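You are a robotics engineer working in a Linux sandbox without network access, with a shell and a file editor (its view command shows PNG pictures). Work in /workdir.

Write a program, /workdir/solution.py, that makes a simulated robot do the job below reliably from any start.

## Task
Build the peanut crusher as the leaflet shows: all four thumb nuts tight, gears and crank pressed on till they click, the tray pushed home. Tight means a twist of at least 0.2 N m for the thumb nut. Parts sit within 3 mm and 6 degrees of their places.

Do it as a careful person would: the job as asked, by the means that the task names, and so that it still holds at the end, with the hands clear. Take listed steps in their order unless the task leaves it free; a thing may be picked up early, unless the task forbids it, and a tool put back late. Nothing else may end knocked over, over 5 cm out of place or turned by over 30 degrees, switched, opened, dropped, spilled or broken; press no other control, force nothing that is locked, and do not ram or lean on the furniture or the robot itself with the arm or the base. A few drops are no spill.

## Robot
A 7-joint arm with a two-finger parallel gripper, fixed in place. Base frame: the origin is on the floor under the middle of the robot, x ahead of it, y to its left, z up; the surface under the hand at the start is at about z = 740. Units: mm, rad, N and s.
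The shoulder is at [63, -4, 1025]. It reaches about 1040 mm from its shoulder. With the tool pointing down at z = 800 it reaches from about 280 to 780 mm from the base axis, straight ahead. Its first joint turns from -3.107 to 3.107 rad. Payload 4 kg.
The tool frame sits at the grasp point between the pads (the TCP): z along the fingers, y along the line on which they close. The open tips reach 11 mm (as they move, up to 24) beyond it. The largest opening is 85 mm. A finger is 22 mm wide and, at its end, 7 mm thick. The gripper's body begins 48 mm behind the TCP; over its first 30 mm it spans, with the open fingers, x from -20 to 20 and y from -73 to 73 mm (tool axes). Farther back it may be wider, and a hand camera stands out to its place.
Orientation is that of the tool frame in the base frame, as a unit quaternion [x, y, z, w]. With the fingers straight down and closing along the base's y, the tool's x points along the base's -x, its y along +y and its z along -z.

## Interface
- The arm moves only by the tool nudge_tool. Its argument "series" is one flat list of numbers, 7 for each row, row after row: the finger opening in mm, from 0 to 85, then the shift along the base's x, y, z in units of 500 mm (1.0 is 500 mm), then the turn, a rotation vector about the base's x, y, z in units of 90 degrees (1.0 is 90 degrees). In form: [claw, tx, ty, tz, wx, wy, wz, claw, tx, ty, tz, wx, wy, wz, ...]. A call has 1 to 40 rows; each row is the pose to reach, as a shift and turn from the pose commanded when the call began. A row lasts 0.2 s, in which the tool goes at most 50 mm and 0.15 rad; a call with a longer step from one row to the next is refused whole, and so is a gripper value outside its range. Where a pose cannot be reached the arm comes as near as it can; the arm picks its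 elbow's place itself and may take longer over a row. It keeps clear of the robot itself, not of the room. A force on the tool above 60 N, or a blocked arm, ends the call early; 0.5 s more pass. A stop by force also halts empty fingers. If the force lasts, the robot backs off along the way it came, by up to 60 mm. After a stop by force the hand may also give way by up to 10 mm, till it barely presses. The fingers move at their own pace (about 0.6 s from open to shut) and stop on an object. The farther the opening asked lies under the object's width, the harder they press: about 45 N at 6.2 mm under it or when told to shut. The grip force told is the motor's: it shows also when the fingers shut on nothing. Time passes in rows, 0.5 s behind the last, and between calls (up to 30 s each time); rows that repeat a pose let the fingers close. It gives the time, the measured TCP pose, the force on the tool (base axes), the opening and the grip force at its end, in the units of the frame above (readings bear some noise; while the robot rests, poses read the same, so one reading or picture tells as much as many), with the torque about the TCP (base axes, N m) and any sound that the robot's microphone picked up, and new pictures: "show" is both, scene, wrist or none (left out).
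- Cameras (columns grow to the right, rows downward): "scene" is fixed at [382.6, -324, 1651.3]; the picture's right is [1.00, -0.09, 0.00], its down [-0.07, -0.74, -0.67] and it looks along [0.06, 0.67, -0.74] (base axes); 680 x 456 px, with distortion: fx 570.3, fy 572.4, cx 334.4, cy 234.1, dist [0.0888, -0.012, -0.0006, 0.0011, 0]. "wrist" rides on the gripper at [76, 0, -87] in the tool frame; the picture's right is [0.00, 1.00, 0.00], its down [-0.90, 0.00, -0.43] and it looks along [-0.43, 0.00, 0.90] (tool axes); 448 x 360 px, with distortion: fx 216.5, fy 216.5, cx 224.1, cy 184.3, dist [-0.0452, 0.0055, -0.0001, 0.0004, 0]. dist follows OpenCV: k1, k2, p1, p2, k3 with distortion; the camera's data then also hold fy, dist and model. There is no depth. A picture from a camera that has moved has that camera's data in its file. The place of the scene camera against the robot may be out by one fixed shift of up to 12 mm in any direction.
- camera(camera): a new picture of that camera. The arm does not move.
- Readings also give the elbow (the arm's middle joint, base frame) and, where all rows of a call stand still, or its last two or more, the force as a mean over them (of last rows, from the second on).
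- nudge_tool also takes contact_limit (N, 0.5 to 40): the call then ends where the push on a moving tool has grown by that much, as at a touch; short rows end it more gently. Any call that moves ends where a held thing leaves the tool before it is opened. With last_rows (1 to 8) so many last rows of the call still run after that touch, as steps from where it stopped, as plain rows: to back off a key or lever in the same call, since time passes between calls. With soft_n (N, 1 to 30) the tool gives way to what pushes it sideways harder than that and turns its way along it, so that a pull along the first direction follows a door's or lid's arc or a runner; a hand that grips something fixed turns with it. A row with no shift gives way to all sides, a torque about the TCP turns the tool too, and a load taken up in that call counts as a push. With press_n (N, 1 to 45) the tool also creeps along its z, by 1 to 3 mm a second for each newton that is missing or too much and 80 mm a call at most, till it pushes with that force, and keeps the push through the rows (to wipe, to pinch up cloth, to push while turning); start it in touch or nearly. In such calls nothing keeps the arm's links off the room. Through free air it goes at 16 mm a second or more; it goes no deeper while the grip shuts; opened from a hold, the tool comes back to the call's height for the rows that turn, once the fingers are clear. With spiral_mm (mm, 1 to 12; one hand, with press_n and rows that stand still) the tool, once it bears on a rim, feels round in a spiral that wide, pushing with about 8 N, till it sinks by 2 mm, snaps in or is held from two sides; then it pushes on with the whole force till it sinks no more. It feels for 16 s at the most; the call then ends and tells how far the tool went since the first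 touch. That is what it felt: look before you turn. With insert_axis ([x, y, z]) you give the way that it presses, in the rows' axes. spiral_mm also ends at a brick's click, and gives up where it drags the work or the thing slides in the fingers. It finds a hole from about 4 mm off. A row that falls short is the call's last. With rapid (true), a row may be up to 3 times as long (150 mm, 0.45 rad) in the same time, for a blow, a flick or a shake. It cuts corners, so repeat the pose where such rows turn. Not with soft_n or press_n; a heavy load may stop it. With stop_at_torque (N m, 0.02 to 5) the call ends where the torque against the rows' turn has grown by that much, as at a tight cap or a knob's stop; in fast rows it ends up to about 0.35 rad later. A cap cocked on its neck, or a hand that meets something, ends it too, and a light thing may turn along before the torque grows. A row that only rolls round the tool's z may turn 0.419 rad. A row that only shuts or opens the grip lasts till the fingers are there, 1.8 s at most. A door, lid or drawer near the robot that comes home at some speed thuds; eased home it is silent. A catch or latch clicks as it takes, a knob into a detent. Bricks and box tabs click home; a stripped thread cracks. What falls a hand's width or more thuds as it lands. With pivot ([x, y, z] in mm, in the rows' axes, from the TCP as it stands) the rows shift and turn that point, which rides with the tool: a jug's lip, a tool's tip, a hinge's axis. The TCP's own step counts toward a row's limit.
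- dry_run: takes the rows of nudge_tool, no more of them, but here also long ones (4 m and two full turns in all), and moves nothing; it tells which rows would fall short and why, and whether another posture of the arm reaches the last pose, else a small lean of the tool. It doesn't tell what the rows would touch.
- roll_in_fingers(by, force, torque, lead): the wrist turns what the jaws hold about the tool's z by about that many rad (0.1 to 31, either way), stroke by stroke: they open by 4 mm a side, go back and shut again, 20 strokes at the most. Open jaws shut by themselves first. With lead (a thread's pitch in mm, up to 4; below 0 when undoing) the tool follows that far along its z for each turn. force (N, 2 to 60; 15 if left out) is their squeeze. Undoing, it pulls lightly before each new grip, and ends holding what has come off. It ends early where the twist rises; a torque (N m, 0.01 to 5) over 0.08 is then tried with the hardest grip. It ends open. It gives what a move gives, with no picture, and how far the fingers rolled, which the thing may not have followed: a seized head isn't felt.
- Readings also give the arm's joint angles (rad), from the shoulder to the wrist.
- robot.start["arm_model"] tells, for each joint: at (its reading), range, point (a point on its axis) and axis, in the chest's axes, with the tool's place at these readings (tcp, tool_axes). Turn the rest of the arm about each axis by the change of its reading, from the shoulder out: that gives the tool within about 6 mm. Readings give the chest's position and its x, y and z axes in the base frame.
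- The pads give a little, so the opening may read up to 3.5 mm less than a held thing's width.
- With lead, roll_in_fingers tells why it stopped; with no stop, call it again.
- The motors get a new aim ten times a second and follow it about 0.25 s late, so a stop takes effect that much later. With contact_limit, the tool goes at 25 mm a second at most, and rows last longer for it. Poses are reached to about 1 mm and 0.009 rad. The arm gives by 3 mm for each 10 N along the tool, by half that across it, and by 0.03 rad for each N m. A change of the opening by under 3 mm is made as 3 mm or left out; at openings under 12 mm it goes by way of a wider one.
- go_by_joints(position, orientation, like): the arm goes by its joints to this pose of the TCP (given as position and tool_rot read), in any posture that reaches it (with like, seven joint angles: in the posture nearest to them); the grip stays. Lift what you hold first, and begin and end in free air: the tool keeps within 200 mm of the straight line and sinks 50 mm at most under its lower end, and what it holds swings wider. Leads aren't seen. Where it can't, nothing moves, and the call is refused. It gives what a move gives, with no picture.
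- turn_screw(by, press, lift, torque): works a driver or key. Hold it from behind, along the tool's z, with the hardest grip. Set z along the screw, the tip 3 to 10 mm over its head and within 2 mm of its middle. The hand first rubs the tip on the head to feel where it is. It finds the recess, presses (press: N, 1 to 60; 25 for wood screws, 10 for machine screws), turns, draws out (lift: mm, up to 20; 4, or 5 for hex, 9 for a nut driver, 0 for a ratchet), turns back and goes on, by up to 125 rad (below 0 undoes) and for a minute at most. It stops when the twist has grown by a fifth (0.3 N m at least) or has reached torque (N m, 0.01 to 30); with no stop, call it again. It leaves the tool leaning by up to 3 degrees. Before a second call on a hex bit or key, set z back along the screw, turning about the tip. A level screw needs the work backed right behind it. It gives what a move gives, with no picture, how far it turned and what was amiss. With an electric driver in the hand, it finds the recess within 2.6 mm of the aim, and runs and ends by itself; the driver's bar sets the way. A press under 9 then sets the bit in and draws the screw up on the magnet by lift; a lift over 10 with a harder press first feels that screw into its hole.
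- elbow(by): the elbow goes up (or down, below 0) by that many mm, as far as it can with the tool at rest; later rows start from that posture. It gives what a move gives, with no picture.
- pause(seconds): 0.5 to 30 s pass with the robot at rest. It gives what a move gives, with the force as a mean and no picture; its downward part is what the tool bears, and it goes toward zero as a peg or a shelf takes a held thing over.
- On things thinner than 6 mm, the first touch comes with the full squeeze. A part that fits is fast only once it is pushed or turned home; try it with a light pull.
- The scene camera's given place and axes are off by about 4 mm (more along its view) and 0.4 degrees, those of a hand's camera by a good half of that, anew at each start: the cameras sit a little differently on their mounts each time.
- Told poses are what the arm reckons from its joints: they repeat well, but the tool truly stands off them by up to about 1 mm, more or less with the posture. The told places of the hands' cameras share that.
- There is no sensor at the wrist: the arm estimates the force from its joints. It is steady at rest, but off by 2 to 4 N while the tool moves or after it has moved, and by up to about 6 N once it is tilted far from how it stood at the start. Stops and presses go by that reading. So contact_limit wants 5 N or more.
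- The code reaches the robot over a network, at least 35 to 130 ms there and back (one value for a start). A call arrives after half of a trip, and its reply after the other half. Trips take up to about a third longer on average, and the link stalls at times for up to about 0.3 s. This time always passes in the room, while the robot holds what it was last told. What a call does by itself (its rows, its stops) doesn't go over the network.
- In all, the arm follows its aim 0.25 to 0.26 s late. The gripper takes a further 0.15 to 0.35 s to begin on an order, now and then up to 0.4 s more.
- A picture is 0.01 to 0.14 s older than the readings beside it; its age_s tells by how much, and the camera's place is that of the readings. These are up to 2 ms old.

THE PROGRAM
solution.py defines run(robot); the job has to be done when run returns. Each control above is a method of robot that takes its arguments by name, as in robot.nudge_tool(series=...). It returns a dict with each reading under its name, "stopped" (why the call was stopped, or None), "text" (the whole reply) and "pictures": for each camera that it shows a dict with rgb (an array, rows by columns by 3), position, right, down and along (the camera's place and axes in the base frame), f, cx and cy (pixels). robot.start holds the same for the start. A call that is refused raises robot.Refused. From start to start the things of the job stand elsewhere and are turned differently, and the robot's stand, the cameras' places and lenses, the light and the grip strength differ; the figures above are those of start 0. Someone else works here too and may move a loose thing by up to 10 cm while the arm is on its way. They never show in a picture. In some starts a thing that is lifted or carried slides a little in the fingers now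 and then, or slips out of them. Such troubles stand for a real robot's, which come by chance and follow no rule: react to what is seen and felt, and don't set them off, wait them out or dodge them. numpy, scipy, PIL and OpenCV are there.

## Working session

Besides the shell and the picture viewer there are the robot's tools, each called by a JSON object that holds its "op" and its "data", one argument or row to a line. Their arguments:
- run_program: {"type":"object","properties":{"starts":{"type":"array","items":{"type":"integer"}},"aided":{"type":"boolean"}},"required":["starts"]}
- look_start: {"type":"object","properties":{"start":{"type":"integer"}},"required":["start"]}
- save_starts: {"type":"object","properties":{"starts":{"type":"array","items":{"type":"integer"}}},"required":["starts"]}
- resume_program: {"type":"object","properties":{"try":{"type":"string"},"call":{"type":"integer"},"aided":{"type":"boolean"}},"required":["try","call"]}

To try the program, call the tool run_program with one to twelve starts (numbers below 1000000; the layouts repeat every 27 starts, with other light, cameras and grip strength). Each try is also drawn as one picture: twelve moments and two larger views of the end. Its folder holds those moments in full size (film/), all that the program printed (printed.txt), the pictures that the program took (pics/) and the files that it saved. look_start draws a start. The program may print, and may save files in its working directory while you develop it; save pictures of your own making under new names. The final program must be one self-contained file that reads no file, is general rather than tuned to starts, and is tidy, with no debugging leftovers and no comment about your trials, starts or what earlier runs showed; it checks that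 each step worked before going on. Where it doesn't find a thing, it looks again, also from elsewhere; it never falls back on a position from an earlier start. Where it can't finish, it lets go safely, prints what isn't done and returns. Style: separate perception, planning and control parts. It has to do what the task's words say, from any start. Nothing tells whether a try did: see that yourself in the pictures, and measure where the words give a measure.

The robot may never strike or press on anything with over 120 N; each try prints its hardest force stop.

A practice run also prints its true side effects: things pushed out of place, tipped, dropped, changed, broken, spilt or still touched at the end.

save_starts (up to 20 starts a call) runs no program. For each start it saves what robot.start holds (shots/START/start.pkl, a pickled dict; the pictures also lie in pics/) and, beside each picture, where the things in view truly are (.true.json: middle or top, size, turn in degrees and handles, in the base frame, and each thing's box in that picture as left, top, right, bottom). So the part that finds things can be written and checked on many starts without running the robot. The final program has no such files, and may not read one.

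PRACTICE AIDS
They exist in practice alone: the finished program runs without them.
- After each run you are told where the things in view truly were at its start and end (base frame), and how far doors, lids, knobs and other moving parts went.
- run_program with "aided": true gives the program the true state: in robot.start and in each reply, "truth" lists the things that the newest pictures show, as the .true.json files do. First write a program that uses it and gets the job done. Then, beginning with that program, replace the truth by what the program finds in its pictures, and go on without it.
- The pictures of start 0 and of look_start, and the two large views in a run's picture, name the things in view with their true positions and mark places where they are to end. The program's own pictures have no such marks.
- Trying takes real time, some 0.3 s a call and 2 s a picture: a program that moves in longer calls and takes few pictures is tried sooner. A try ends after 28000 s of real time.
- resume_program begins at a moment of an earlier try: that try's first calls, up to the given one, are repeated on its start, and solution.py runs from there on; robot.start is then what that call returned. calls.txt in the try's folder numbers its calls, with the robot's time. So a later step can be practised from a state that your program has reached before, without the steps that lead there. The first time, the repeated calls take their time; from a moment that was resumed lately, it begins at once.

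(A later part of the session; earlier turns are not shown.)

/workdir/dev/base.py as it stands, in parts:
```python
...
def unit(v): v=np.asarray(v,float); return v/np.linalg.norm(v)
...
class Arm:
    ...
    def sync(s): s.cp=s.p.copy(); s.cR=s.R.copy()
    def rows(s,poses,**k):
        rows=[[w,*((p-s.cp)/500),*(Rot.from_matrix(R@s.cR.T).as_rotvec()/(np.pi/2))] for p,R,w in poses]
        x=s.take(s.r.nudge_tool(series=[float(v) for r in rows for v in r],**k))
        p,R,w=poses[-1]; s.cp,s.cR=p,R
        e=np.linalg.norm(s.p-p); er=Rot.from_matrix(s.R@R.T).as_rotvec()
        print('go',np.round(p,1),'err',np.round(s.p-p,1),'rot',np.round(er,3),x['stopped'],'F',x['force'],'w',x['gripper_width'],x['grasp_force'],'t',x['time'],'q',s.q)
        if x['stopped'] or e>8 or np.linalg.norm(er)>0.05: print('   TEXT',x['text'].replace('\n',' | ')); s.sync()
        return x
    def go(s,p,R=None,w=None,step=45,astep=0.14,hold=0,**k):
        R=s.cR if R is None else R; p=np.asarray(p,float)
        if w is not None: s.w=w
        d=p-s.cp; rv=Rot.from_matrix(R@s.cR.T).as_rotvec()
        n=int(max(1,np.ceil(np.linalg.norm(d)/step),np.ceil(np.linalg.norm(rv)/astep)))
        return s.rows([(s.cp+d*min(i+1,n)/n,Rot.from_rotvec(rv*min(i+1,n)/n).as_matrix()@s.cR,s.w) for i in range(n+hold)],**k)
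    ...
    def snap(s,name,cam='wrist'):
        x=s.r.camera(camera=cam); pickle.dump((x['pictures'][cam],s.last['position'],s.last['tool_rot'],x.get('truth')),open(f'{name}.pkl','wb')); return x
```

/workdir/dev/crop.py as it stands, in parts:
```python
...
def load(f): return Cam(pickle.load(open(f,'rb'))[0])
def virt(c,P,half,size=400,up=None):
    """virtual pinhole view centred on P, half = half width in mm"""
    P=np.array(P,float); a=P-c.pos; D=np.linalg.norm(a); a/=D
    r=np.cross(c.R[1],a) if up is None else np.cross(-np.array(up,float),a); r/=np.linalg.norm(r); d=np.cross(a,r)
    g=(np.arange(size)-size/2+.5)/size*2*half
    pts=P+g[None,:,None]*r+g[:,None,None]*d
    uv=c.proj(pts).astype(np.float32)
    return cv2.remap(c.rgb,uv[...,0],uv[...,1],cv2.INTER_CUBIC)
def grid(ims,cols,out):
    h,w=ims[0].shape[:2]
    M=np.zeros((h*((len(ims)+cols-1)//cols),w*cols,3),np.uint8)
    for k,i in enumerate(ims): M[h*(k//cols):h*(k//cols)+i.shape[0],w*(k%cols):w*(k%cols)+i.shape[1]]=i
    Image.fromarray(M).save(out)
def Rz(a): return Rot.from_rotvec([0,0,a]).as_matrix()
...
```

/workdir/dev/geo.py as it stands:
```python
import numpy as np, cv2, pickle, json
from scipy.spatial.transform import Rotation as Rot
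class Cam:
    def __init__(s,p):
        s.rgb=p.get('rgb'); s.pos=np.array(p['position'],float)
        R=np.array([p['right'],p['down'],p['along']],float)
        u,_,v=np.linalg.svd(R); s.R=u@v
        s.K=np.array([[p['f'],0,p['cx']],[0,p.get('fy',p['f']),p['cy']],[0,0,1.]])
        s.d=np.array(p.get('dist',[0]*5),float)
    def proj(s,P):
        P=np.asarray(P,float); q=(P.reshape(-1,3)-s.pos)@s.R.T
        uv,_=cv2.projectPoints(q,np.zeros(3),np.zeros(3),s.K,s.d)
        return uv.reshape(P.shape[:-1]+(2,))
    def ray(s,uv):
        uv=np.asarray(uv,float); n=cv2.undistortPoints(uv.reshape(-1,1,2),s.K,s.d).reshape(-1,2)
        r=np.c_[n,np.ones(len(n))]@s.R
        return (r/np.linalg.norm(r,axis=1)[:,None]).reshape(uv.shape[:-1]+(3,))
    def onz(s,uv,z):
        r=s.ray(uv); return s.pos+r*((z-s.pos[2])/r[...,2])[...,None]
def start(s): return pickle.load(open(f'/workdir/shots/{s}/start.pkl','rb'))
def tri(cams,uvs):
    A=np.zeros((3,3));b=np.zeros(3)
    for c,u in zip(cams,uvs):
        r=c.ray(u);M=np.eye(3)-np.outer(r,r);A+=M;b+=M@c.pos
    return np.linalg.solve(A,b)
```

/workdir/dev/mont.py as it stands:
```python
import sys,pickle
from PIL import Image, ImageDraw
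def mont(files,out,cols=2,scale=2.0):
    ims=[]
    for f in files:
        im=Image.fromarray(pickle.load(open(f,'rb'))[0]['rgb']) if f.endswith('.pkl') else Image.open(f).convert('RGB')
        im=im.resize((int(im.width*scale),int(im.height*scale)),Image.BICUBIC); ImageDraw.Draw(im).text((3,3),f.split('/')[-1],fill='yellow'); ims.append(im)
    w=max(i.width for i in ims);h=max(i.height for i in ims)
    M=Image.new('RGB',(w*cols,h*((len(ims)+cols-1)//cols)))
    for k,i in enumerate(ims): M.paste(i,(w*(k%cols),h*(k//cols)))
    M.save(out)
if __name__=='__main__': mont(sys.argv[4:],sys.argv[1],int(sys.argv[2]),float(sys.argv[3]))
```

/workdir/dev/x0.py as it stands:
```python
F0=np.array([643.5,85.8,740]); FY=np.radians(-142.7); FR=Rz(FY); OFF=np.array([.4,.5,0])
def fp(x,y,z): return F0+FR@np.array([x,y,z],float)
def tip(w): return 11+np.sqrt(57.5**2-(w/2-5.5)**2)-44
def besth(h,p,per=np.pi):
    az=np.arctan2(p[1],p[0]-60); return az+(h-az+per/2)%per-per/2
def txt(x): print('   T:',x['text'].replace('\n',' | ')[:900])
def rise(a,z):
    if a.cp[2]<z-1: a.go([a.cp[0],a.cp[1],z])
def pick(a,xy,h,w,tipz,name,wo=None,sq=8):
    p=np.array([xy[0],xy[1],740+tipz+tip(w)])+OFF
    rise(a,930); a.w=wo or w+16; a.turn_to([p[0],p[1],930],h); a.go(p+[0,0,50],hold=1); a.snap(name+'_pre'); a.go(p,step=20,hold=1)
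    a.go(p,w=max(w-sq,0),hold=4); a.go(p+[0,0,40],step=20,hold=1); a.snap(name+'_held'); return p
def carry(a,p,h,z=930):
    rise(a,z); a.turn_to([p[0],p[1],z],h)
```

View /tmp/a.png

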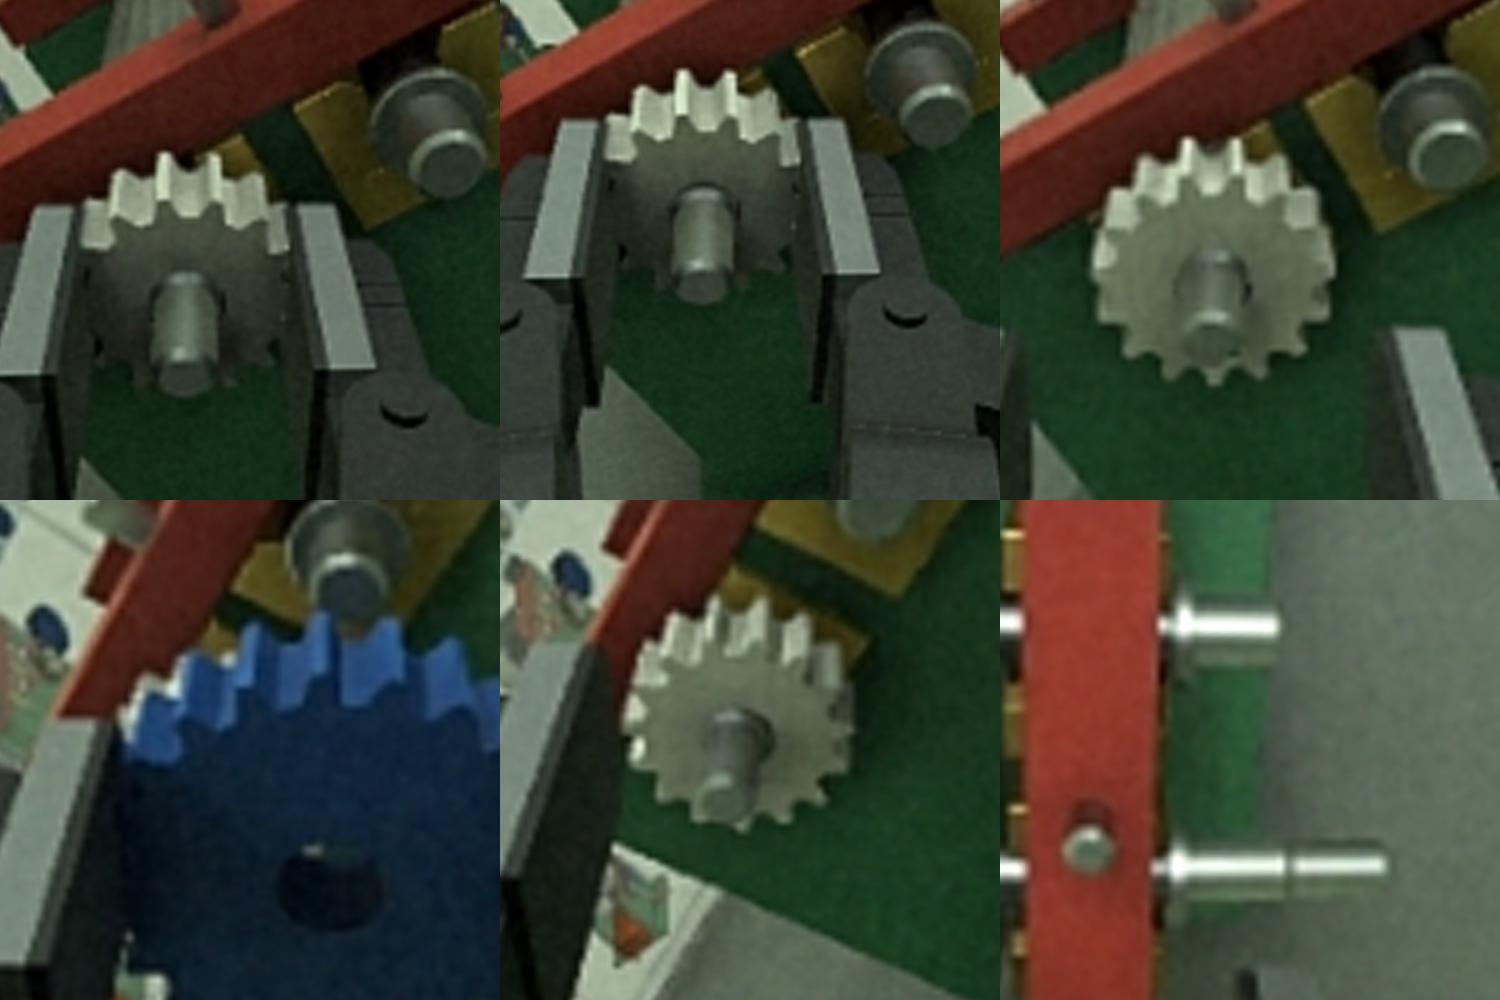

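```bash
cd /workdir/dev && cat >> x0.py <<'E'
def toolR(z,y): z=unit(z); y=unit(y); return np.array([np.cross(y,z),y,z]).T
def rep(a,t,tag=''):
    x=a.last; print('@',tag,'left',np.round((a.p-t)@FR,2),'F',np.round(np.array(x.get('mean force',x['force']))@FR,1),'w',x['gripper_width'],'heard',x.get('heard'),'stop',x['stopped'],'t',x['time'])
E
sed -i "s/x\['stopped'\],'F'/x['stopped'],x.get('heard',''),'F'/" base.py
cat > e9.py <<'E'
def run(robot):
    import contextlib
    global F0
    F0=np.array([643.3,85.1,740])
    with open('log.txt','w') as f, contextlib.redirect_stdout(f):
        a=Arm(robot); X,Y,Z=FR.T; a.w=16; w=28.1
        t=fp(65+2+tip(w),-18.7,101)
        a.go(t+X*14,hold=2); rep(a,t)
        for d in (10,6,4,3,2,1,0,-1,-2,-3,-4,-5,-6,-7):
            a.go(t+X*d,hold=3); rep(a,t,d)
        a.snap('pressed')
        for d in (-4,-2,0,2,4,6):
            a.go(t+X*d,hold=3); rep(a,t,d)
        a.snap('pulled')
E
cat base.py x0.py e9.py > ../solution.py
```

```text
(no output)
```

{"op": "resume_program", "data": {
  "try": "011_start114",
  "call": 174,
  "aided": true
}}

```text
start 114: the program ran to its end; ended at 432 s after 23 calls; force stops 0; side effects: pc small is still touched; picture: runs/012_start114/film.png
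truly, at the start (base frame, mm): crusher frame middle [643.0, 85.0, 805.0], turned -143.0 degrees; bearing block middle [306.0, 148.0, 752.0], turned 97.0 degrees; bearing block middle [387.0, 401.0, 752.0], turned 0.0 degrees; bearing block middle [442.0, 118.0, 752.0], turned -80.0 degrees; bearing block middle [209.0, 310.0, 752.0], turned -105.0 degrees; long silver roller middle [364.0, 207.0, 765.0], turned -113.0 degrees; short black roller middle [384.0, 276.0, 765.0], turned -113.0 degrees; clamp bar middle [512.0, 291.0, 751.0], turned -140.0 degrees; clamp bar middle [409.0, 554.0, 751.0], turned -112.0 degrees; hopper middle [900.0, 81.0, 780.0], turned -127.0 degrees; catch tray middle [773.0, 186.0, 760.0], turned -129.0 degrees; thumb nut middle [476.0, 411.0, 747.0], turned -62.0 degrees; thumb nut middle [294.0, 443.0, 747.0], turned -123.0 degrees; thumb nut middle [306.0, 387.0, 747.0], turned -63.0 degrees; thumb nut middle [330.0, 477.0, 747.0], turned 1.0 degrees; small white gear middle [506.0, 189.0, 746.0], turned -166.0 degrees
truly, at the end (base frame, mm): crusher frame middle [644.0, 84.0, 805.0], turned -143.0 degrees; bearing block middle [592.0, 69.0, 840.0], turned -143.0 degrees; bearing block middle [615.0, 39.0, 840.0], turned -143.0 degrees; long silver roller middle [620.0, 90.0, 841.0], turned 126.0 degrees; short black roller middle [649.0, 64.0, 841.0], turned -53.0 degrees; clamp bar middle [683.0, 114.0, 863.0], turned -143.0 degrees; clamp bar middle [604.0, 54.0, 863.0], turned -142.0 degrees; hopper middle [900.0, 81.0, 780.0], turned -127.0 degrees; catch tray middle [773.0, 186.0, 760.0], turned -129.0 degrees; thumb nut middle [632.0, 15.0, 871.0], turned 174.0 degrees; thumb nut middle [294.0, 443.0, 747.0], turned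 -123.0 degrees; thumb nut middle [306.0, 387.0, 747.0], turned -63.0 degrees; thumb nut middle [330.0, 477.0, 747.0], turned 1.0 degrees; small white gear middle [571.0, 53.0, 841.0], turned 125.0 degrees; large blue gear middle [609.0, -79.0, 746.0], turned 12.0 degrees; crank middle [847.0, -97.0, 750.0], turned 12.0 degrees
```

```bash
cd /workdir/runs/012_start114 && grep '^@' log.txt
```

```text
@  left [14.1  -0.79 -0.4 ] F [-1.5 -0.7 -0.4] w 28.1 heard None stop None t 405.1
@ 10 left [ 9.66 -0.18  0.4 ] F [-0.4 -0.1  1.2] w 28.1 heard None stop None t 406.4
@ 6 left [5.4  0.18 0.4 ] F [0.1 0.6 0.6] w 28.1 heard None stop None t 407.8
@ 4 left [4.74 0.3  0.3 ] F [ 0.2 -0.2  1.5] w 28.1 heard None stop None t 409.1
@ 3 left [2.78 0.04 0.4 ] F [-0.6 -1.1 -0.5] w 28.1 heard None stop None t 410.5
@ 2 left [1.94 0.42 0.4 ] F [ 0.2 -0.3 -0.5] w 28.1 heard None stop None t 411.8
@ 1 left [0.98 0.15 0.3 ] F [ 0.3 -0.3  0.1] w 28.1 heard None stop None t 413.2
@ 0 left [0.15 0.54 0.6 ] F [ 0.3 -0.4  0.7] w 28.1 heard None stop None t 414.5
@ -1 left [0.02 0.38 0.6 ] F [ 2.1 -0.4  0.6] w 28.1 heard None stop None t 415.9
@ -2 left [-0.17  0.78  0.6 ] F [ 3.9 -0.6  0.2] w 28.1 heard None stop None t 417.2
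@ -3 left [-0.19  0.92  0.6 ] F [ 3.8 -0.5  0.3] w 28.1 heard None stop None t 418.5
@ -4 left [-0.43  1.1   0.5 ] F [ 7.1 -0.8  0. ] w 28.1 heard None stop None t 419.9
@ -5 left [-0.53  1.3   0.6 ] F [ 9.8 -1.3 -0.2] w 28.1 heard None stop None t 421.2
@ -6 left [-0.55  1.44  0.7 ] F [13.  -1.2 -0.3] w 28.1 heard None stop None t 422.6
@ -7 left [-0.59  1.72  0.5 ] F [15.4 -1.6  0.8] w 28.1 heard None stop None t 423.9
@ -4 left [-0.51  1.66  0.5 ] F [ 7.6 -0.9  0. ] w 28.1 heard None stop None t 425.3
@ -2 left [-0.43  1.1   0.4 ] F [2.3 0.4 0.3] w 28.1 heard None stop None t 426.7
@ 0 left [-0.02  0.16  0.6 ] F [-0.5  1.2  0.7] w 28.1 heard None stop None t 428.0
@ 2 left [2.3 0.4 0.7] F [-0.8 -0.3  0.8] w 28.1 heard None stop None t 429.4
@ 4 left [ 4.16 -0.13  0.5 ] F [-1.4 -0.   0.8] w 28.1 heard None stop None t 430.7
@ 6 left [5.27 0.66 0.6 ] F [-0.9  0.2  1.6] w 28.1 heard None stop None t 432.1
```

```bash
cd /workdir && ls runs/003_start4 runs/004_start0 runs/005_start0 runs/006_start0 | tr '\n' ' '; cd dev; python3 - <<'E'
from crop import *
ims=[]
F=np.array([643.3,85.1,740]);R=Rz(np.radians(-142.7))
c=load('../runs/011_start114/white_hover.pkl'); ims.append(virt(c,F+R@np.array([80,-18.7,101]),18,500));ims.append(virt(c,F+R@np.array([72,18.7,101]),18,500))
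c=load('../runs/012_start114/pulled.pkl'); ims.append(virt(c,F+R@np.array([72,18.7,101]),14,500))
c=load('../runs/011_start114/white_held.pkl'); ims.append(virt(c,np.array([506.4,189.5,792]),18,500))
c=load('../runs/011_start114/blue_held.pkl'); ims.append(virt(c,np.array([614.4,-74.5,792]),18,500))
c=load('../runs/010_start114/bar1_hover.pkl'); ims.append(virt(c,F+R@np.array([75,0,101]),30,500))
grid(ims,3,'/tmp/a.png')
E
```

```text
runs/003_start4: pics  runs/004_start0: calls.txt film film.png leaf0.pkl leaf1.pkl leaf10.pkl leaf11.pkl leaf2.pkl leaf3.pkl leaf4.pkl leaf5.pkl leaf6.pkl leaf7.pkl leaf8.pkl leaf9.pkl pics printed.txt solution.py  runs/005_start0: bar0.pkl bar1.pkl bar2.pkl bar3.pkl bartop.pkl block0.pkl block1.pkl block2.pkl block20.pkl block21.pkl block22.pkl block23.pkl block2top.pkl block3.pkl blocktop.pkl blue0.pkl blue1.pkl blue2.pkl blue3.pkl bluetop.pkl calls.txt crank0.pkl crank1.pkl crank2.pkl crank3.pkl cranktop.pkl film film.png frame0.pkl frame1.pkl frame2.pkl frame3.pkl frame4.pkl frame5.pkl frame6.pkl frame7.pkl frametop.pkl hopper0.pkl hopper1.pkl hopper2.pkl hopper3.pkl hoppertop.pkl nut0.pkl nut1.pkl nut2.pkl nut3.pkl nuttop.pkl pics printed.txt rollers0.pkl rollers1.pkl rollers2.pkl rollers3.pkl rollerstop.pkl solution.py tray0.pkl tray1.pkl tray2.pkl tray3.pkl traytop.pkl  runs/006_start0: calls.txt end.pkl ends.pkl film film.png pics pre.pkl printed.txt solution.py up.pkl ups.pkl 
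```

View /tmp/a.png

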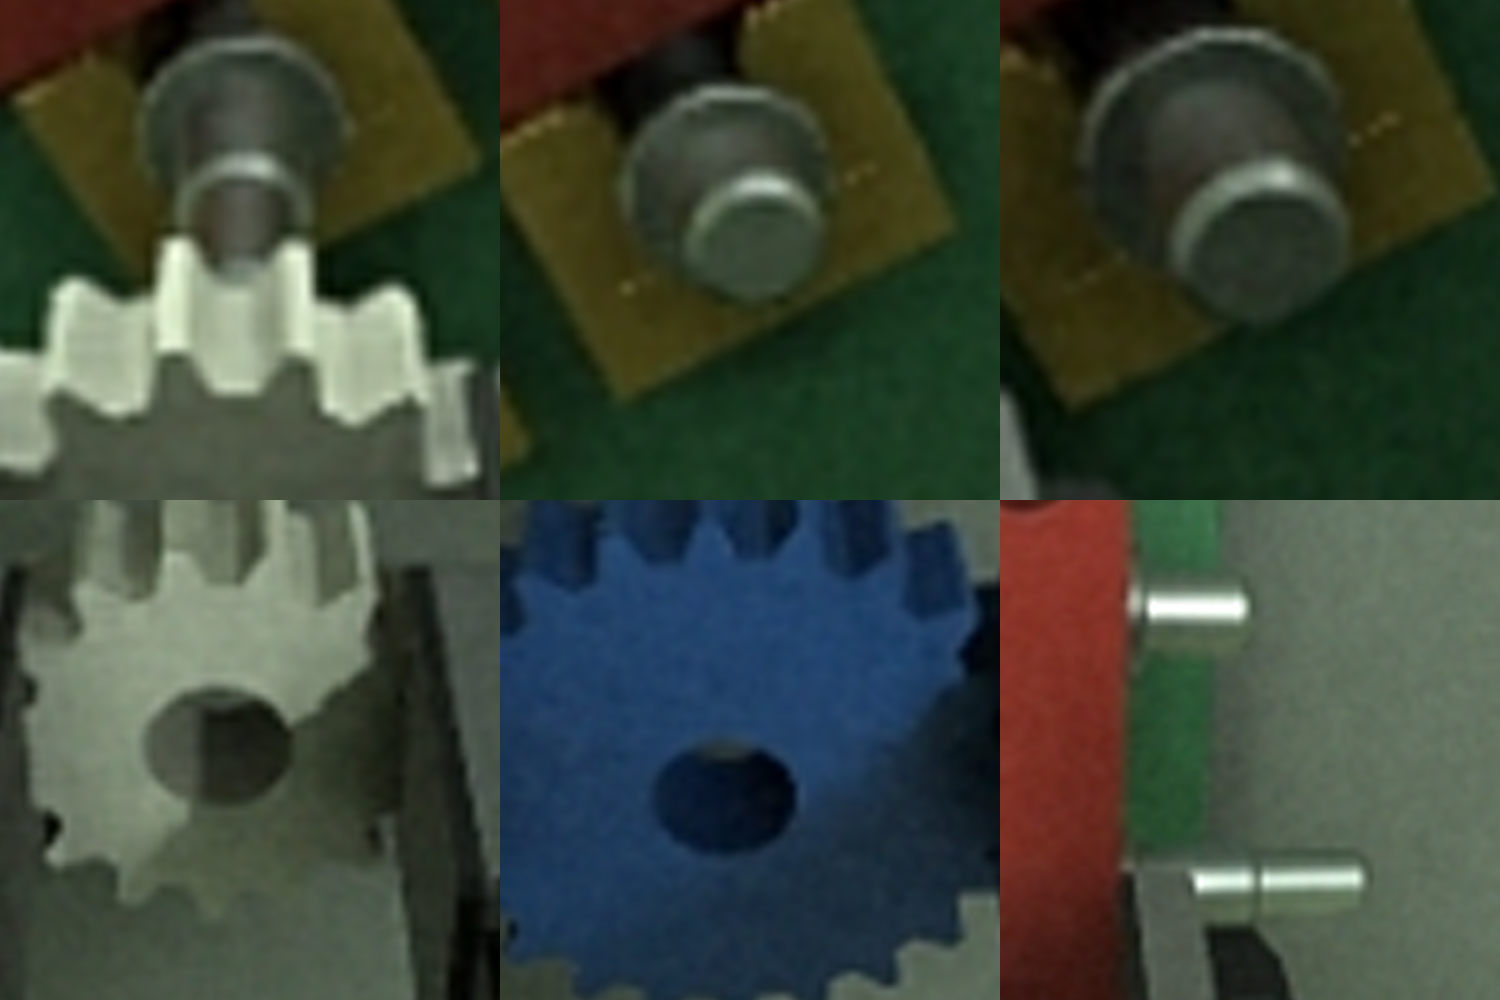

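```bash
cd /workdir/dev; python3 mont.py /tmp/a.png 4 1.0 ../runs/004_start0/leaf{0,1,2,3,4,5,6,7,8,9,10,11}.pkl
```

```text
(no output)
```

View /tmp/a.png

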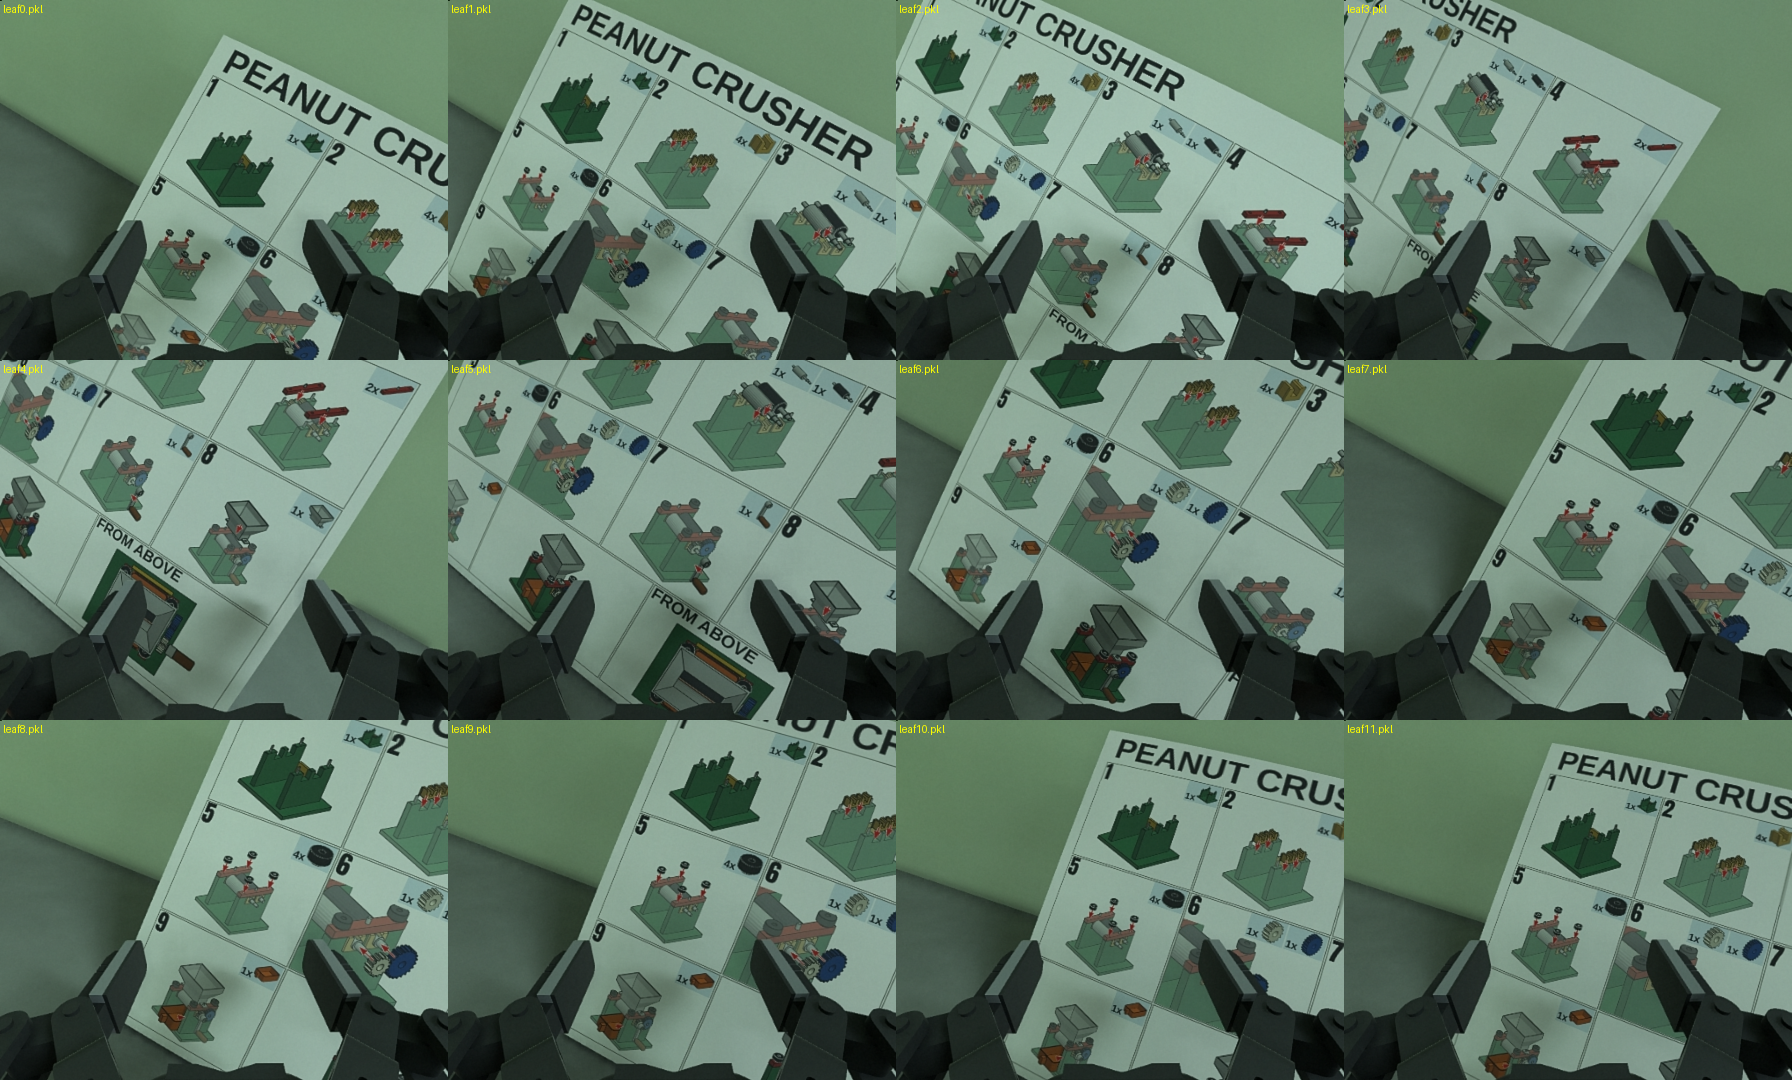

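```bash
cd /workdir/dev && cat > e9.py <<'E'
def run(robot):
    import contextlib
    global F0
    F0=np.array([643.3,85.1,740])
    with open('log.txt','w') as f, contextlib.redirect_stdout(f):
        a=Arm(robot); X,Y,Z=FR.T; a.w=16; w=28.1; R0=a.cR.copy()
        t=fp(65+2+tip(w),-18.7,101)
        a.go(t+X*14,hold=2); a.go(t,step=4,hold=2); rep(a,t)
        a.go(t-X*7,hold=8); rep(a,t,'push')
        for an in(.25,-.25,0):
            a.go(a.cp,Rot.from_rotvec(X*an).as_matrix()@R0,astep=.04,hold=3); rep(a,t,an)
        for d,dz in ((-7,-3),(-8,-5),(-9,-6),(-10,-7),(-11,-8),(-12,-9),(-13,-9),(-14,-9)):
            a.go(t+X*d+Z*dz,hold=3); rep(a,t,(d,dz))
            if a.last.get('heard') or a.last['stopped']: break
        a.snap('pressed'); a.go(t,hold=3); rep(a,t); a.sync()
        for d in (2,4):
            a.go(t+X*d,hold=3); rep(a,t,d)
        a.snap('pulled')
E
cat base.py x0.py e9.py > ../solution.py
```

```text
(no output)
```

{"op": "resume_program", "data": {
  "try": "011_start114",
  "call": 174,
  "aided": true
}}

```text
start 114: the program ran to its end; ended at 433 s after 19 calls; force stops 0; side effects: pc small is still touched; picture: runs/013_start114/film.png
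truly, at the start (base frame, mm): crusher frame middle [643.0, 85.0, 805.0], turned -143.0 degrees; bearing block middle [306.0, 148.0, 752.0], turned 97.0 degrees; bearing block middle [387.0, 401.0, 752.0], turned 0.0 degrees; bearing block middle [442.0, 118.0, 752.0], turned -80.0 degrees; bearing block middle [209.0, 310.0, 752.0], turned -105.0 degrees; long silver roller middle [364.0, 207.0, 765.0], turned -113.0 degrees; short black roller middle [384.0, 276.0, 765.0], turned -113.0 degrees; clamp bar middle [512.0, 291.0, 751.0], turned -140.0 degrees; clamp bar middle [409.0, 554.0, 751.0], turned -112.0 degrees; hopper middle [900.0, 81.0, 780.0], turned -127.0 degrees; catch tray middle [773.0, 186.0, 760.0], turned -129.0 degrees; thumb nut middle [476.0, 411.0, 747.0], turned -62.0 degrees; thumb nut middle [294.0, 443.0, 747.0], turned -123.0 degrees; thumb nut middle [306.0, 387.0, 747.0], turned -63.0 degrees; thumb nut middle [330.0, 477.0, 747.0], turned 1.0 degrees; small white gear middle [506.0, 189.0, 746.0], turned -166.0 degrees
truly, at the end (base frame, mm): crusher frame middle [646.0, 86.0, 805.0], turned -144.0 degrees; bearing block middle [594.0, 71.0, 840.0], turned -143.0 degrees; bearing block middle [617.0, 41.0, 840.0], turned -144.0 degrees; long silver roller middle [621.0, 90.0, 841.0], turned 127.0 degrees; short black roller middle [651.0, 66.0, 841.0], turned -53.0 degrees; clamp bar middle [686.0, 115.0, 863.0], turned -144.0 degrees; clamp bar middle [606.0, 56.0, 863.0], turned -143.0 degrees; hopper middle [900.0, 81.0, 780.0], turned -127.0 degrees; catch tray middle [773.0, 186.0, 760.0], turned -129.0 degrees; thumb nut middle [634.0, 17.0, 871.0], turned 173.0 degrees; thumb nut middle [294.0, 443.0, 747.0], turned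 -123.0 degrees; thumb nut middle [306.0, 387.0, 747.0], turned -63.0 degrees; thumb nut middle [330.0, 477.0, 747.0], turned 1.0 degrees; small white gear middle [567.0, 49.0, 841.0], turned 130.0 degrees; large blue gear middle [609.0, -79.0, 746.0], turned 12.0 degrees; crank middle [847.0, -97.0, 750.0], turned 12.0 degrees
```

```bash
cd /workdir/runs/013_start114 && grep '^@' log.txt
```

```text
@  left [0.   0.02 0.5 ] F [-0.3 -1.   0.1] w 28.1 heard None stop None t 406.8
@ push left [-0.65  1.64  0.9 ] F [15.8 -1.2 -1.6] w 28.1 heard None stop None t 409.1
@ 0.25 left [-0.59  1.72  0.7 ] F [16.2 -1.6 -0.2] w 28.1 heard None stop None t 411.7
@ -0.25 left [-0.62  2.    0.8 ] F [15.9 -1.4 -1.5] w 28.1 heard None stop None t 415.4
@ 0 left [-0.71  1.56  0.6 ] F [15.2 -0.5  1.3] w 28.1 heard None stop None t 418.0
@ (-7, -3) left [-0.57  1.58  0.2 ] F [15.8 -1.4  4. ] w 28.1 heard None stop None t 419.3
@ (-8, -5) left [-0.61  1.36  0.  ] F [16.4 -0.5  7.4] w 28.1 heard None stop None t 420.7
@ (-9, -6) left [-7.18 -0.17 -2.7 ] F [21.3 -1.2 12.1] w 27.7 heard None stop None t 422.0
@ (-10, -7) left [-7.18 -0.17 -2.7 ] F [22.6 -1.5 12.8] w 27.7 heard None stop None t 423.4
@ (-11, -8) left [-7.26 -0.11 -2.7 ] F [24.9 -1.8 14.1] w 27.7 heard None stop None t 424.7
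@ (-12, -9) left [-7.32 -0.19 -2.8 ] F [27.6 -1.3 15.5] w 27.7 heard None stop None t 426.1
@ (-13, -9) left [-9.66 -0.29 -2.9 ] F [24.8 -0.2 16.2] w 27.7 heard None stop None t 427.4
@ (-14, -9) left [-9.66 -0.29 -2.9 ] F [27.6 -0.9 15.8] w 27.7 heard None stop None t 428.8
@  left [-8.41 -1.12 -2.4 ] F [-4.2  1.2  6.9] w 27.7 heard None stop None t 430.1
@ 2 left [ 2.66 -0.62 -2.1 ] F [-1.1  0.6  1.2] w 27.7 heard None stop None t 431.5
@ 4 left [ 4.78  0.02 -2.3 ] F [-2.7  1.   1.7] w 27.7 heard None stop None t 432.8
```

```bash
cd /workdir/dev; python3 - <<'E'
from crop import *
ims=[]
F=np.array([655,91,740]);R=Rz(np.radians(-142.7))
for n in('blue_pre','blue_held'):
    c=load(f'../runs/011_start114/{n}.pkl'); ims.append(virt(c,F+R@np.array([70,-18.7,101]),40,500))
c=load(f'../runs/011_start114/blue_sc.pkl'); ims.append(virt(c,F+R@np.array([70,-18.7,101]),40,500))
F=np.array([643.3,85.1,740])
for n in('012_start114/pressed','012_start114/pulled','013_start114/pressed'):
    c=load(f'../runs/{n}.pkl'); ims.append(virt(c,F+R@np.array([70,-18.7,101]),25,500))
grid(ims,3,'/tmp/a.png')
E
```

```text
(no output)
```

View /tmp/a.png

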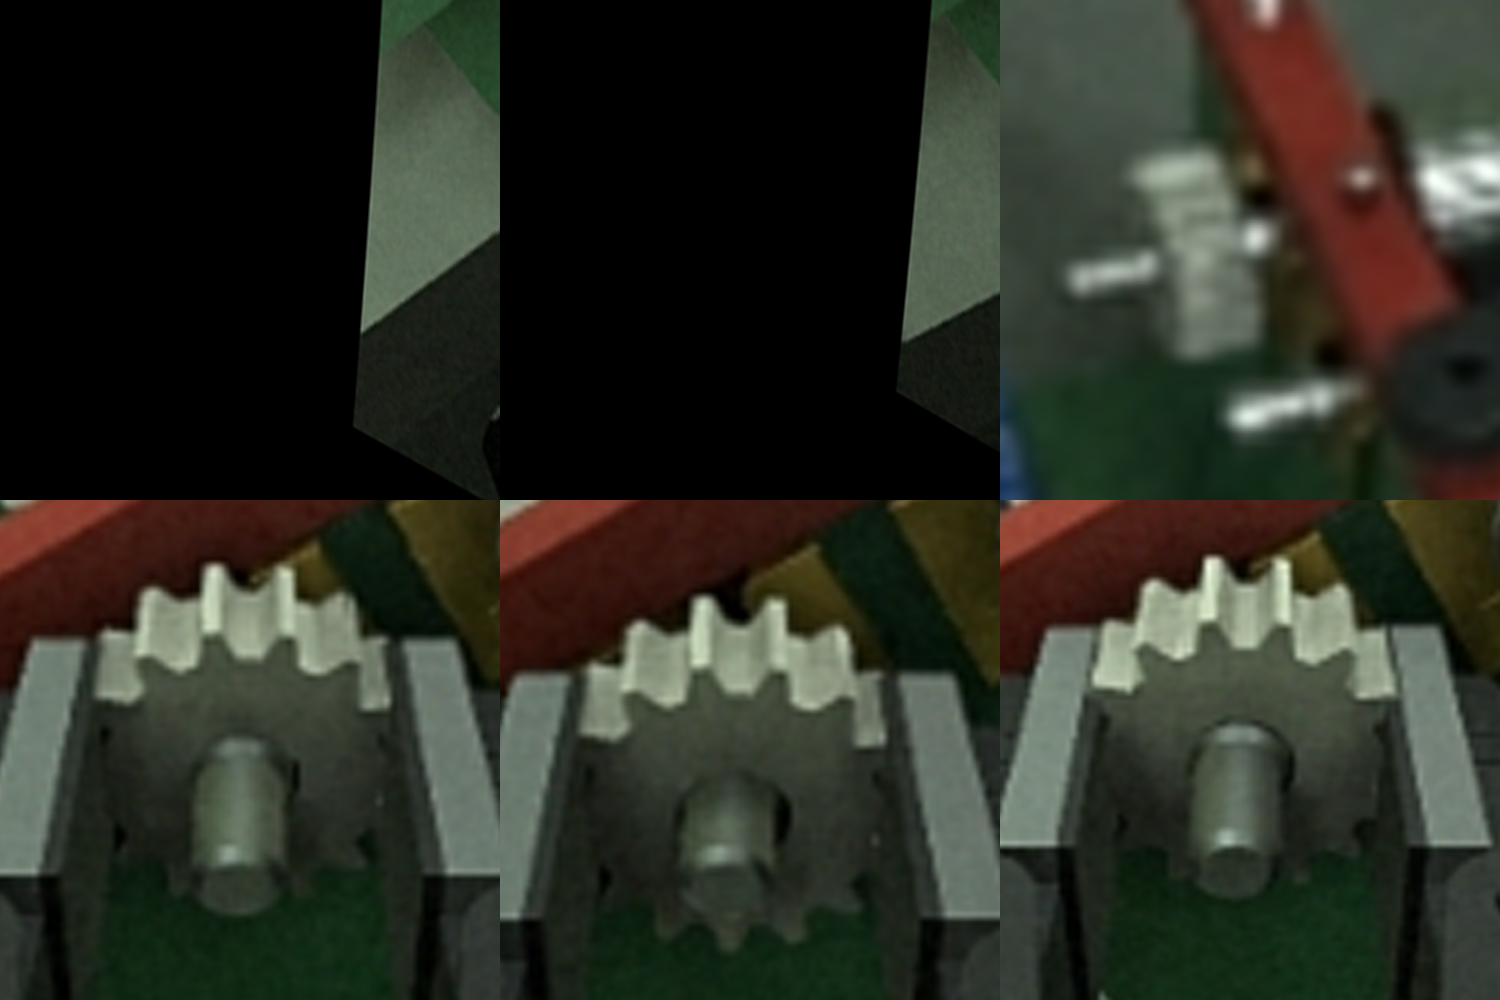

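```bash
cd /workdir/dev; python3 - <<'E'
from crop import *
ims=[]
for n in('011_start114/white_hover','012_start114/pressed','013_start114/pressed','013_start114/pulled'):
    d=pickle.load(open(f'../runs/{n}.pkl','rb')); print(d[1],d[0]['position'],d[0].get('age_s'))
    im=cv2.resize(d[0]['rgb'][140:300,164:284],None,fx=4,fy=4,interpolation=cv2.INTER_CUBIC)
    for y in range(0,640,80): im[y,::4]=(255,0,255)
    ims.append(im)
grid(ims,4,'/tmp/a.png')
E
grep -A1 -B1 "9, -6" ../runs/013_start114/log.txt | cut -c1-250
```

```text
[523.9, 17.4, 841.3] [477.2 -64.6 907.3] 0.04
[561.2, 43.9, 841.5] [514.1 -37.7 907.8] 0.032
[567.2, 51.0, 838.1] [518.4 -31.3 902.6] 0.054
[555.9, 42.0, 838.7] [509.1 -40.1 905. ] 0.029
go [566.8  50.4 835. ] err [-1.5 -1.   3.3] rot [ 0.004 -0.008 -0.004] None  F [-17.7, -11.6, 12.0] w 27.7 45.3 t 422.0 q [-1.454  2.169 -1.269  2.164 -0.017 -0.152  1.728]
@ (-9, -6) left [-7.18 -0.17 -2.7 ] F [21.3 -1.2 12.1] w 27.7 heard None stop None t 422.0
go [567.6  51.  834. ] err [-2.3 -1.6  4.3] rot [ 0.002 -0.011 -0.001] None  F [-18.8, -12.5, 12.7] w 27.7 45.7 t 423.4 q [-1.456  2.171 -1.269  2.162 -0.017 -0.152  1.728]
```

View /tmp/a.png

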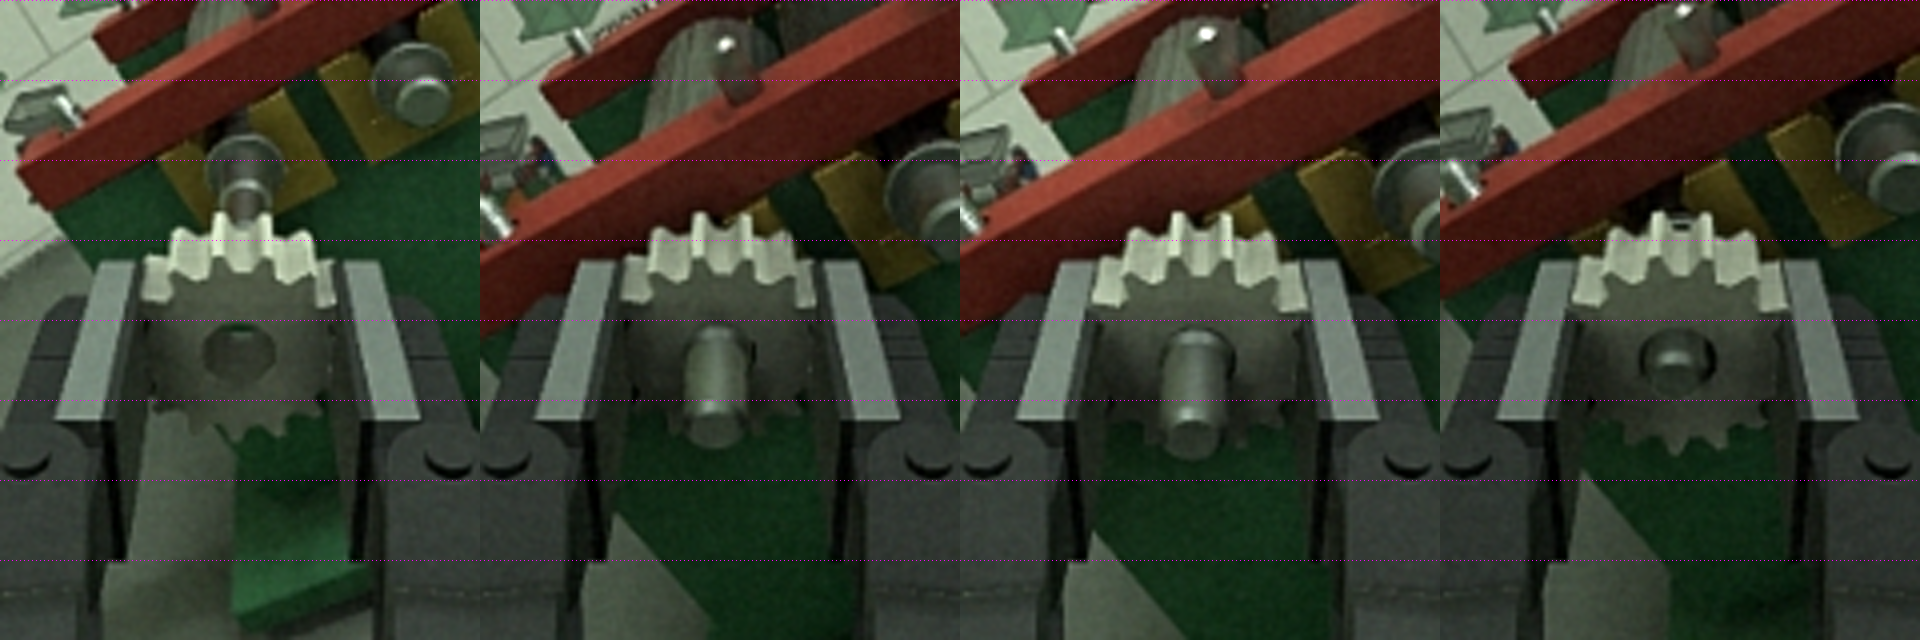

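```bash
cd /workdir/dev; cat > fk.py <<'E'
import numpy as np,pickle,re
from scipy.spatial.transform import Rotation as Rot
def mkfk(m):
    P=np.array(m['point']);A=np.array(m['axis']);A/=np.linalg.norm(A,axis=1)[:,None];at=np.array(m['at'])
    def fk(q):
        R=np.eye(3);t=np.zeros(3);pts=[]
        for p,a,d in zip(P,A,q-at):
            pts.append(R@p+t+[0,0,1024.7]); r=Rot.from_rotvec(a*d).as_matrix(); t=t+R@(p-r@p); R=R@r
        return R@m['tcp']+t+[0,0,1024.7],R@np.array(m['tool_axes']).T,np.array(pts)
    return fk
if __name__=='__main__':
    fk=mkfk(pickle.load(open('../runs/008_start114/start.pkl','rb'))['arm_model'])
    for l in open('../runs/013_start114/log.txt'):
        if l.startswith('go'):
            v=[np.array(x.replace(',',' ').split(),float) for x in re.findall(r'\[([^\]]*)\]',l)]
            p,R,pts=fk(v[-1]); print(v[0],'told',(v[0]+v[1]).round(1),'fk-told',(p-v[0]-v[1]).round(1),v[-1],'elbow',pts[3].round(0),v[3])
E
python3 fk.py; grep -o 'chest position[^|]*|[^|]*' ../runs/013_start114/log.txt
```

```text
[548.6  36.4 841. ] told [548.3  36.7 840.6] fk-told [ 0.3 -0.7  0.2] [-1.511  2.112 -1.232  2.197  0.04  -0.129  1.634] elbow [  72. -364.  813.] [ 0.   1.2 -1. ]
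[559.7  44.9 841. ] told [559.7  44.9 841.5] fk-told [ 0.1 -0.3 -0.5] [-1.464  2.124 -1.255  2.183  0.044 -0.157  1.628] elbow [  89. -360.  809.] [-0.3  1.2  0. ]
[565.3  49.2 841. ] told [561.2  44.  841.9] fk-told [ 0.   0.4 -0.9] [-1.459  2.121 -1.258  2.183  0.042 -0.164  1.627] elbow [  91. -361.  810.] [-13.1  -8.8  -1.4]
[565.3  49.2 841. ] told [561.2  43.9 841.7] fk-told [ 0.5  0.  -0.5] [-1.454  2.105 -1.246  2.18   0.175 -0.161  1.737] elbow [  93. -364.  816.] [-13.7  -8.2  -0.6]
[565.3  49.2 841. ] told [561.4  43.7 841.8] fk-told [ 0.2  0.1 -0.3] [-1.466  2.142 -1.281  2.18  -0.182 -0.162  1.604] elbow [  87. -356.  802.] [-13.6  -8.7  -1.6]
[565.3  49.2 841. ] told [561.2  44.1 841.6] fk-told [-0.2  0.4  0.4] [-1.464  2.133 -1.267  2.18  -0.044 -0.155  1.716] elbow [  88. -358.  806.] [-12.3  -8.8   1.2]
[565.3  49.2 838. ] told [561.1  44.  841.2] fk-told [ 0.3  0.  -0.7] [-1.466  2.138 -1.265  2.178 -0.038 -0.155  1.717] elbow [  88. -357.  804.] [-13.4  -8.5   4. ]
[566.1  49.8 836. ] told [561.   44.2 841. ] fk-told [ 0.7 -0.2 -0.5] [-1.468  2.145 -1.265  2.176 -0.033 -0.152  1.721] elbow [  87. -356.  801.] [-16.2 -10.2   6.7]
[566.8  50.4 835. ] told [565.3  49.4 838.3] fk-told [ 0.3  0.3 -0.2] [-1.454  2.169 -1.269  2.164 -0.017 -0.152  1.728] elbow [  91. -350.  793.] [-17.7 -11.6  12. ]
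[567.6  51.  834. ] told [565.3  49.4 838.3] fk-told [ 1.1 -1.1 -1. ] [-1.456  2.171 -1.269  2.162 -0.017 -0.152  1.728] elbow [  90. -350.  792.] [-18.8 -12.5  12.7]
[568.4  51.6 833. ] told [565.4  49.4 838.3] fk-told [ 0.7 -0.3 -0.6] [-1.456  2.173 -1.269  2.161 -0.016 -0.148  1.73 ] elbow [  90. -349.  791.] [-20.8 -13.8  14.1]
[569.2  52.2 832. ] told [565.4  49.5 838.2] fk-told [ 0.7  0.  -0.3] [-1.456  2.176 -1.269  2.161 -0.012 -0.148  1.73 ] elbow [  90. -348.  790.] [-22.7 -15.7  15.5]
[570.   52.8 832. ] told [567.2  51.  838.1] fk-told [ 0.1 -0.1 -0.3] [-1.449  2.176 -1.272  2.161 -0.012 -0.155  1.73 ] elbow [  93. -348.  790.] [-19.7 -15.   16.2]
[570.8  53.4 832. ] told [567.2  51.  838.1] fk-told [ 0.5  0.4 -0.9] [-1.447  2.176 -1.272  2.159 -0.012 -0.154  1.73 ] elbow [  93. -348.  790.] [-22.5 -16.   15.8]
[559.7  44.9 841. ] told [565.7  50.9 838.6] fk-told [-0.2  0.1  0.2] [-1.445  2.154 -1.271  2.169 -0.024 -0.162  1.714] elbow [  95. -353.  798.] [3.9 1.6 6.8]
[558.1  43.7 841. ] told [557.2  43.8 838.9] fk-told [0.  0.1 0.3] [-1.478  2.136 -1.253  2.182 -0.026 -0.145  1.709] elbow [  83. -358.  804.] [1.1 0.3 1.5]
[556.5  42.5 841. ] told [555.9  42.  838.7] fk-told [ 0.5 -0.6 -0.1] [-1.485  2.133 -1.25   2.183 -0.026 -0.143  1.707] elbow [  81. -359.  806.] [3.  0.7 1.5]
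chest position: [-0.3, -0.3, 1024.7] | chest axes: [[1.0, 0.0, 0.0005], [0.0, 1.0, 0.0003], [-0.0005, -0.0003, 1.0]]
chest position: [-0.1, -0.1, 1024.8] | chest axes: [[1.0, 0.0, 0.0], [0.0, 1.0, 0.0], [0.0, 0.0, 1.0]]
```

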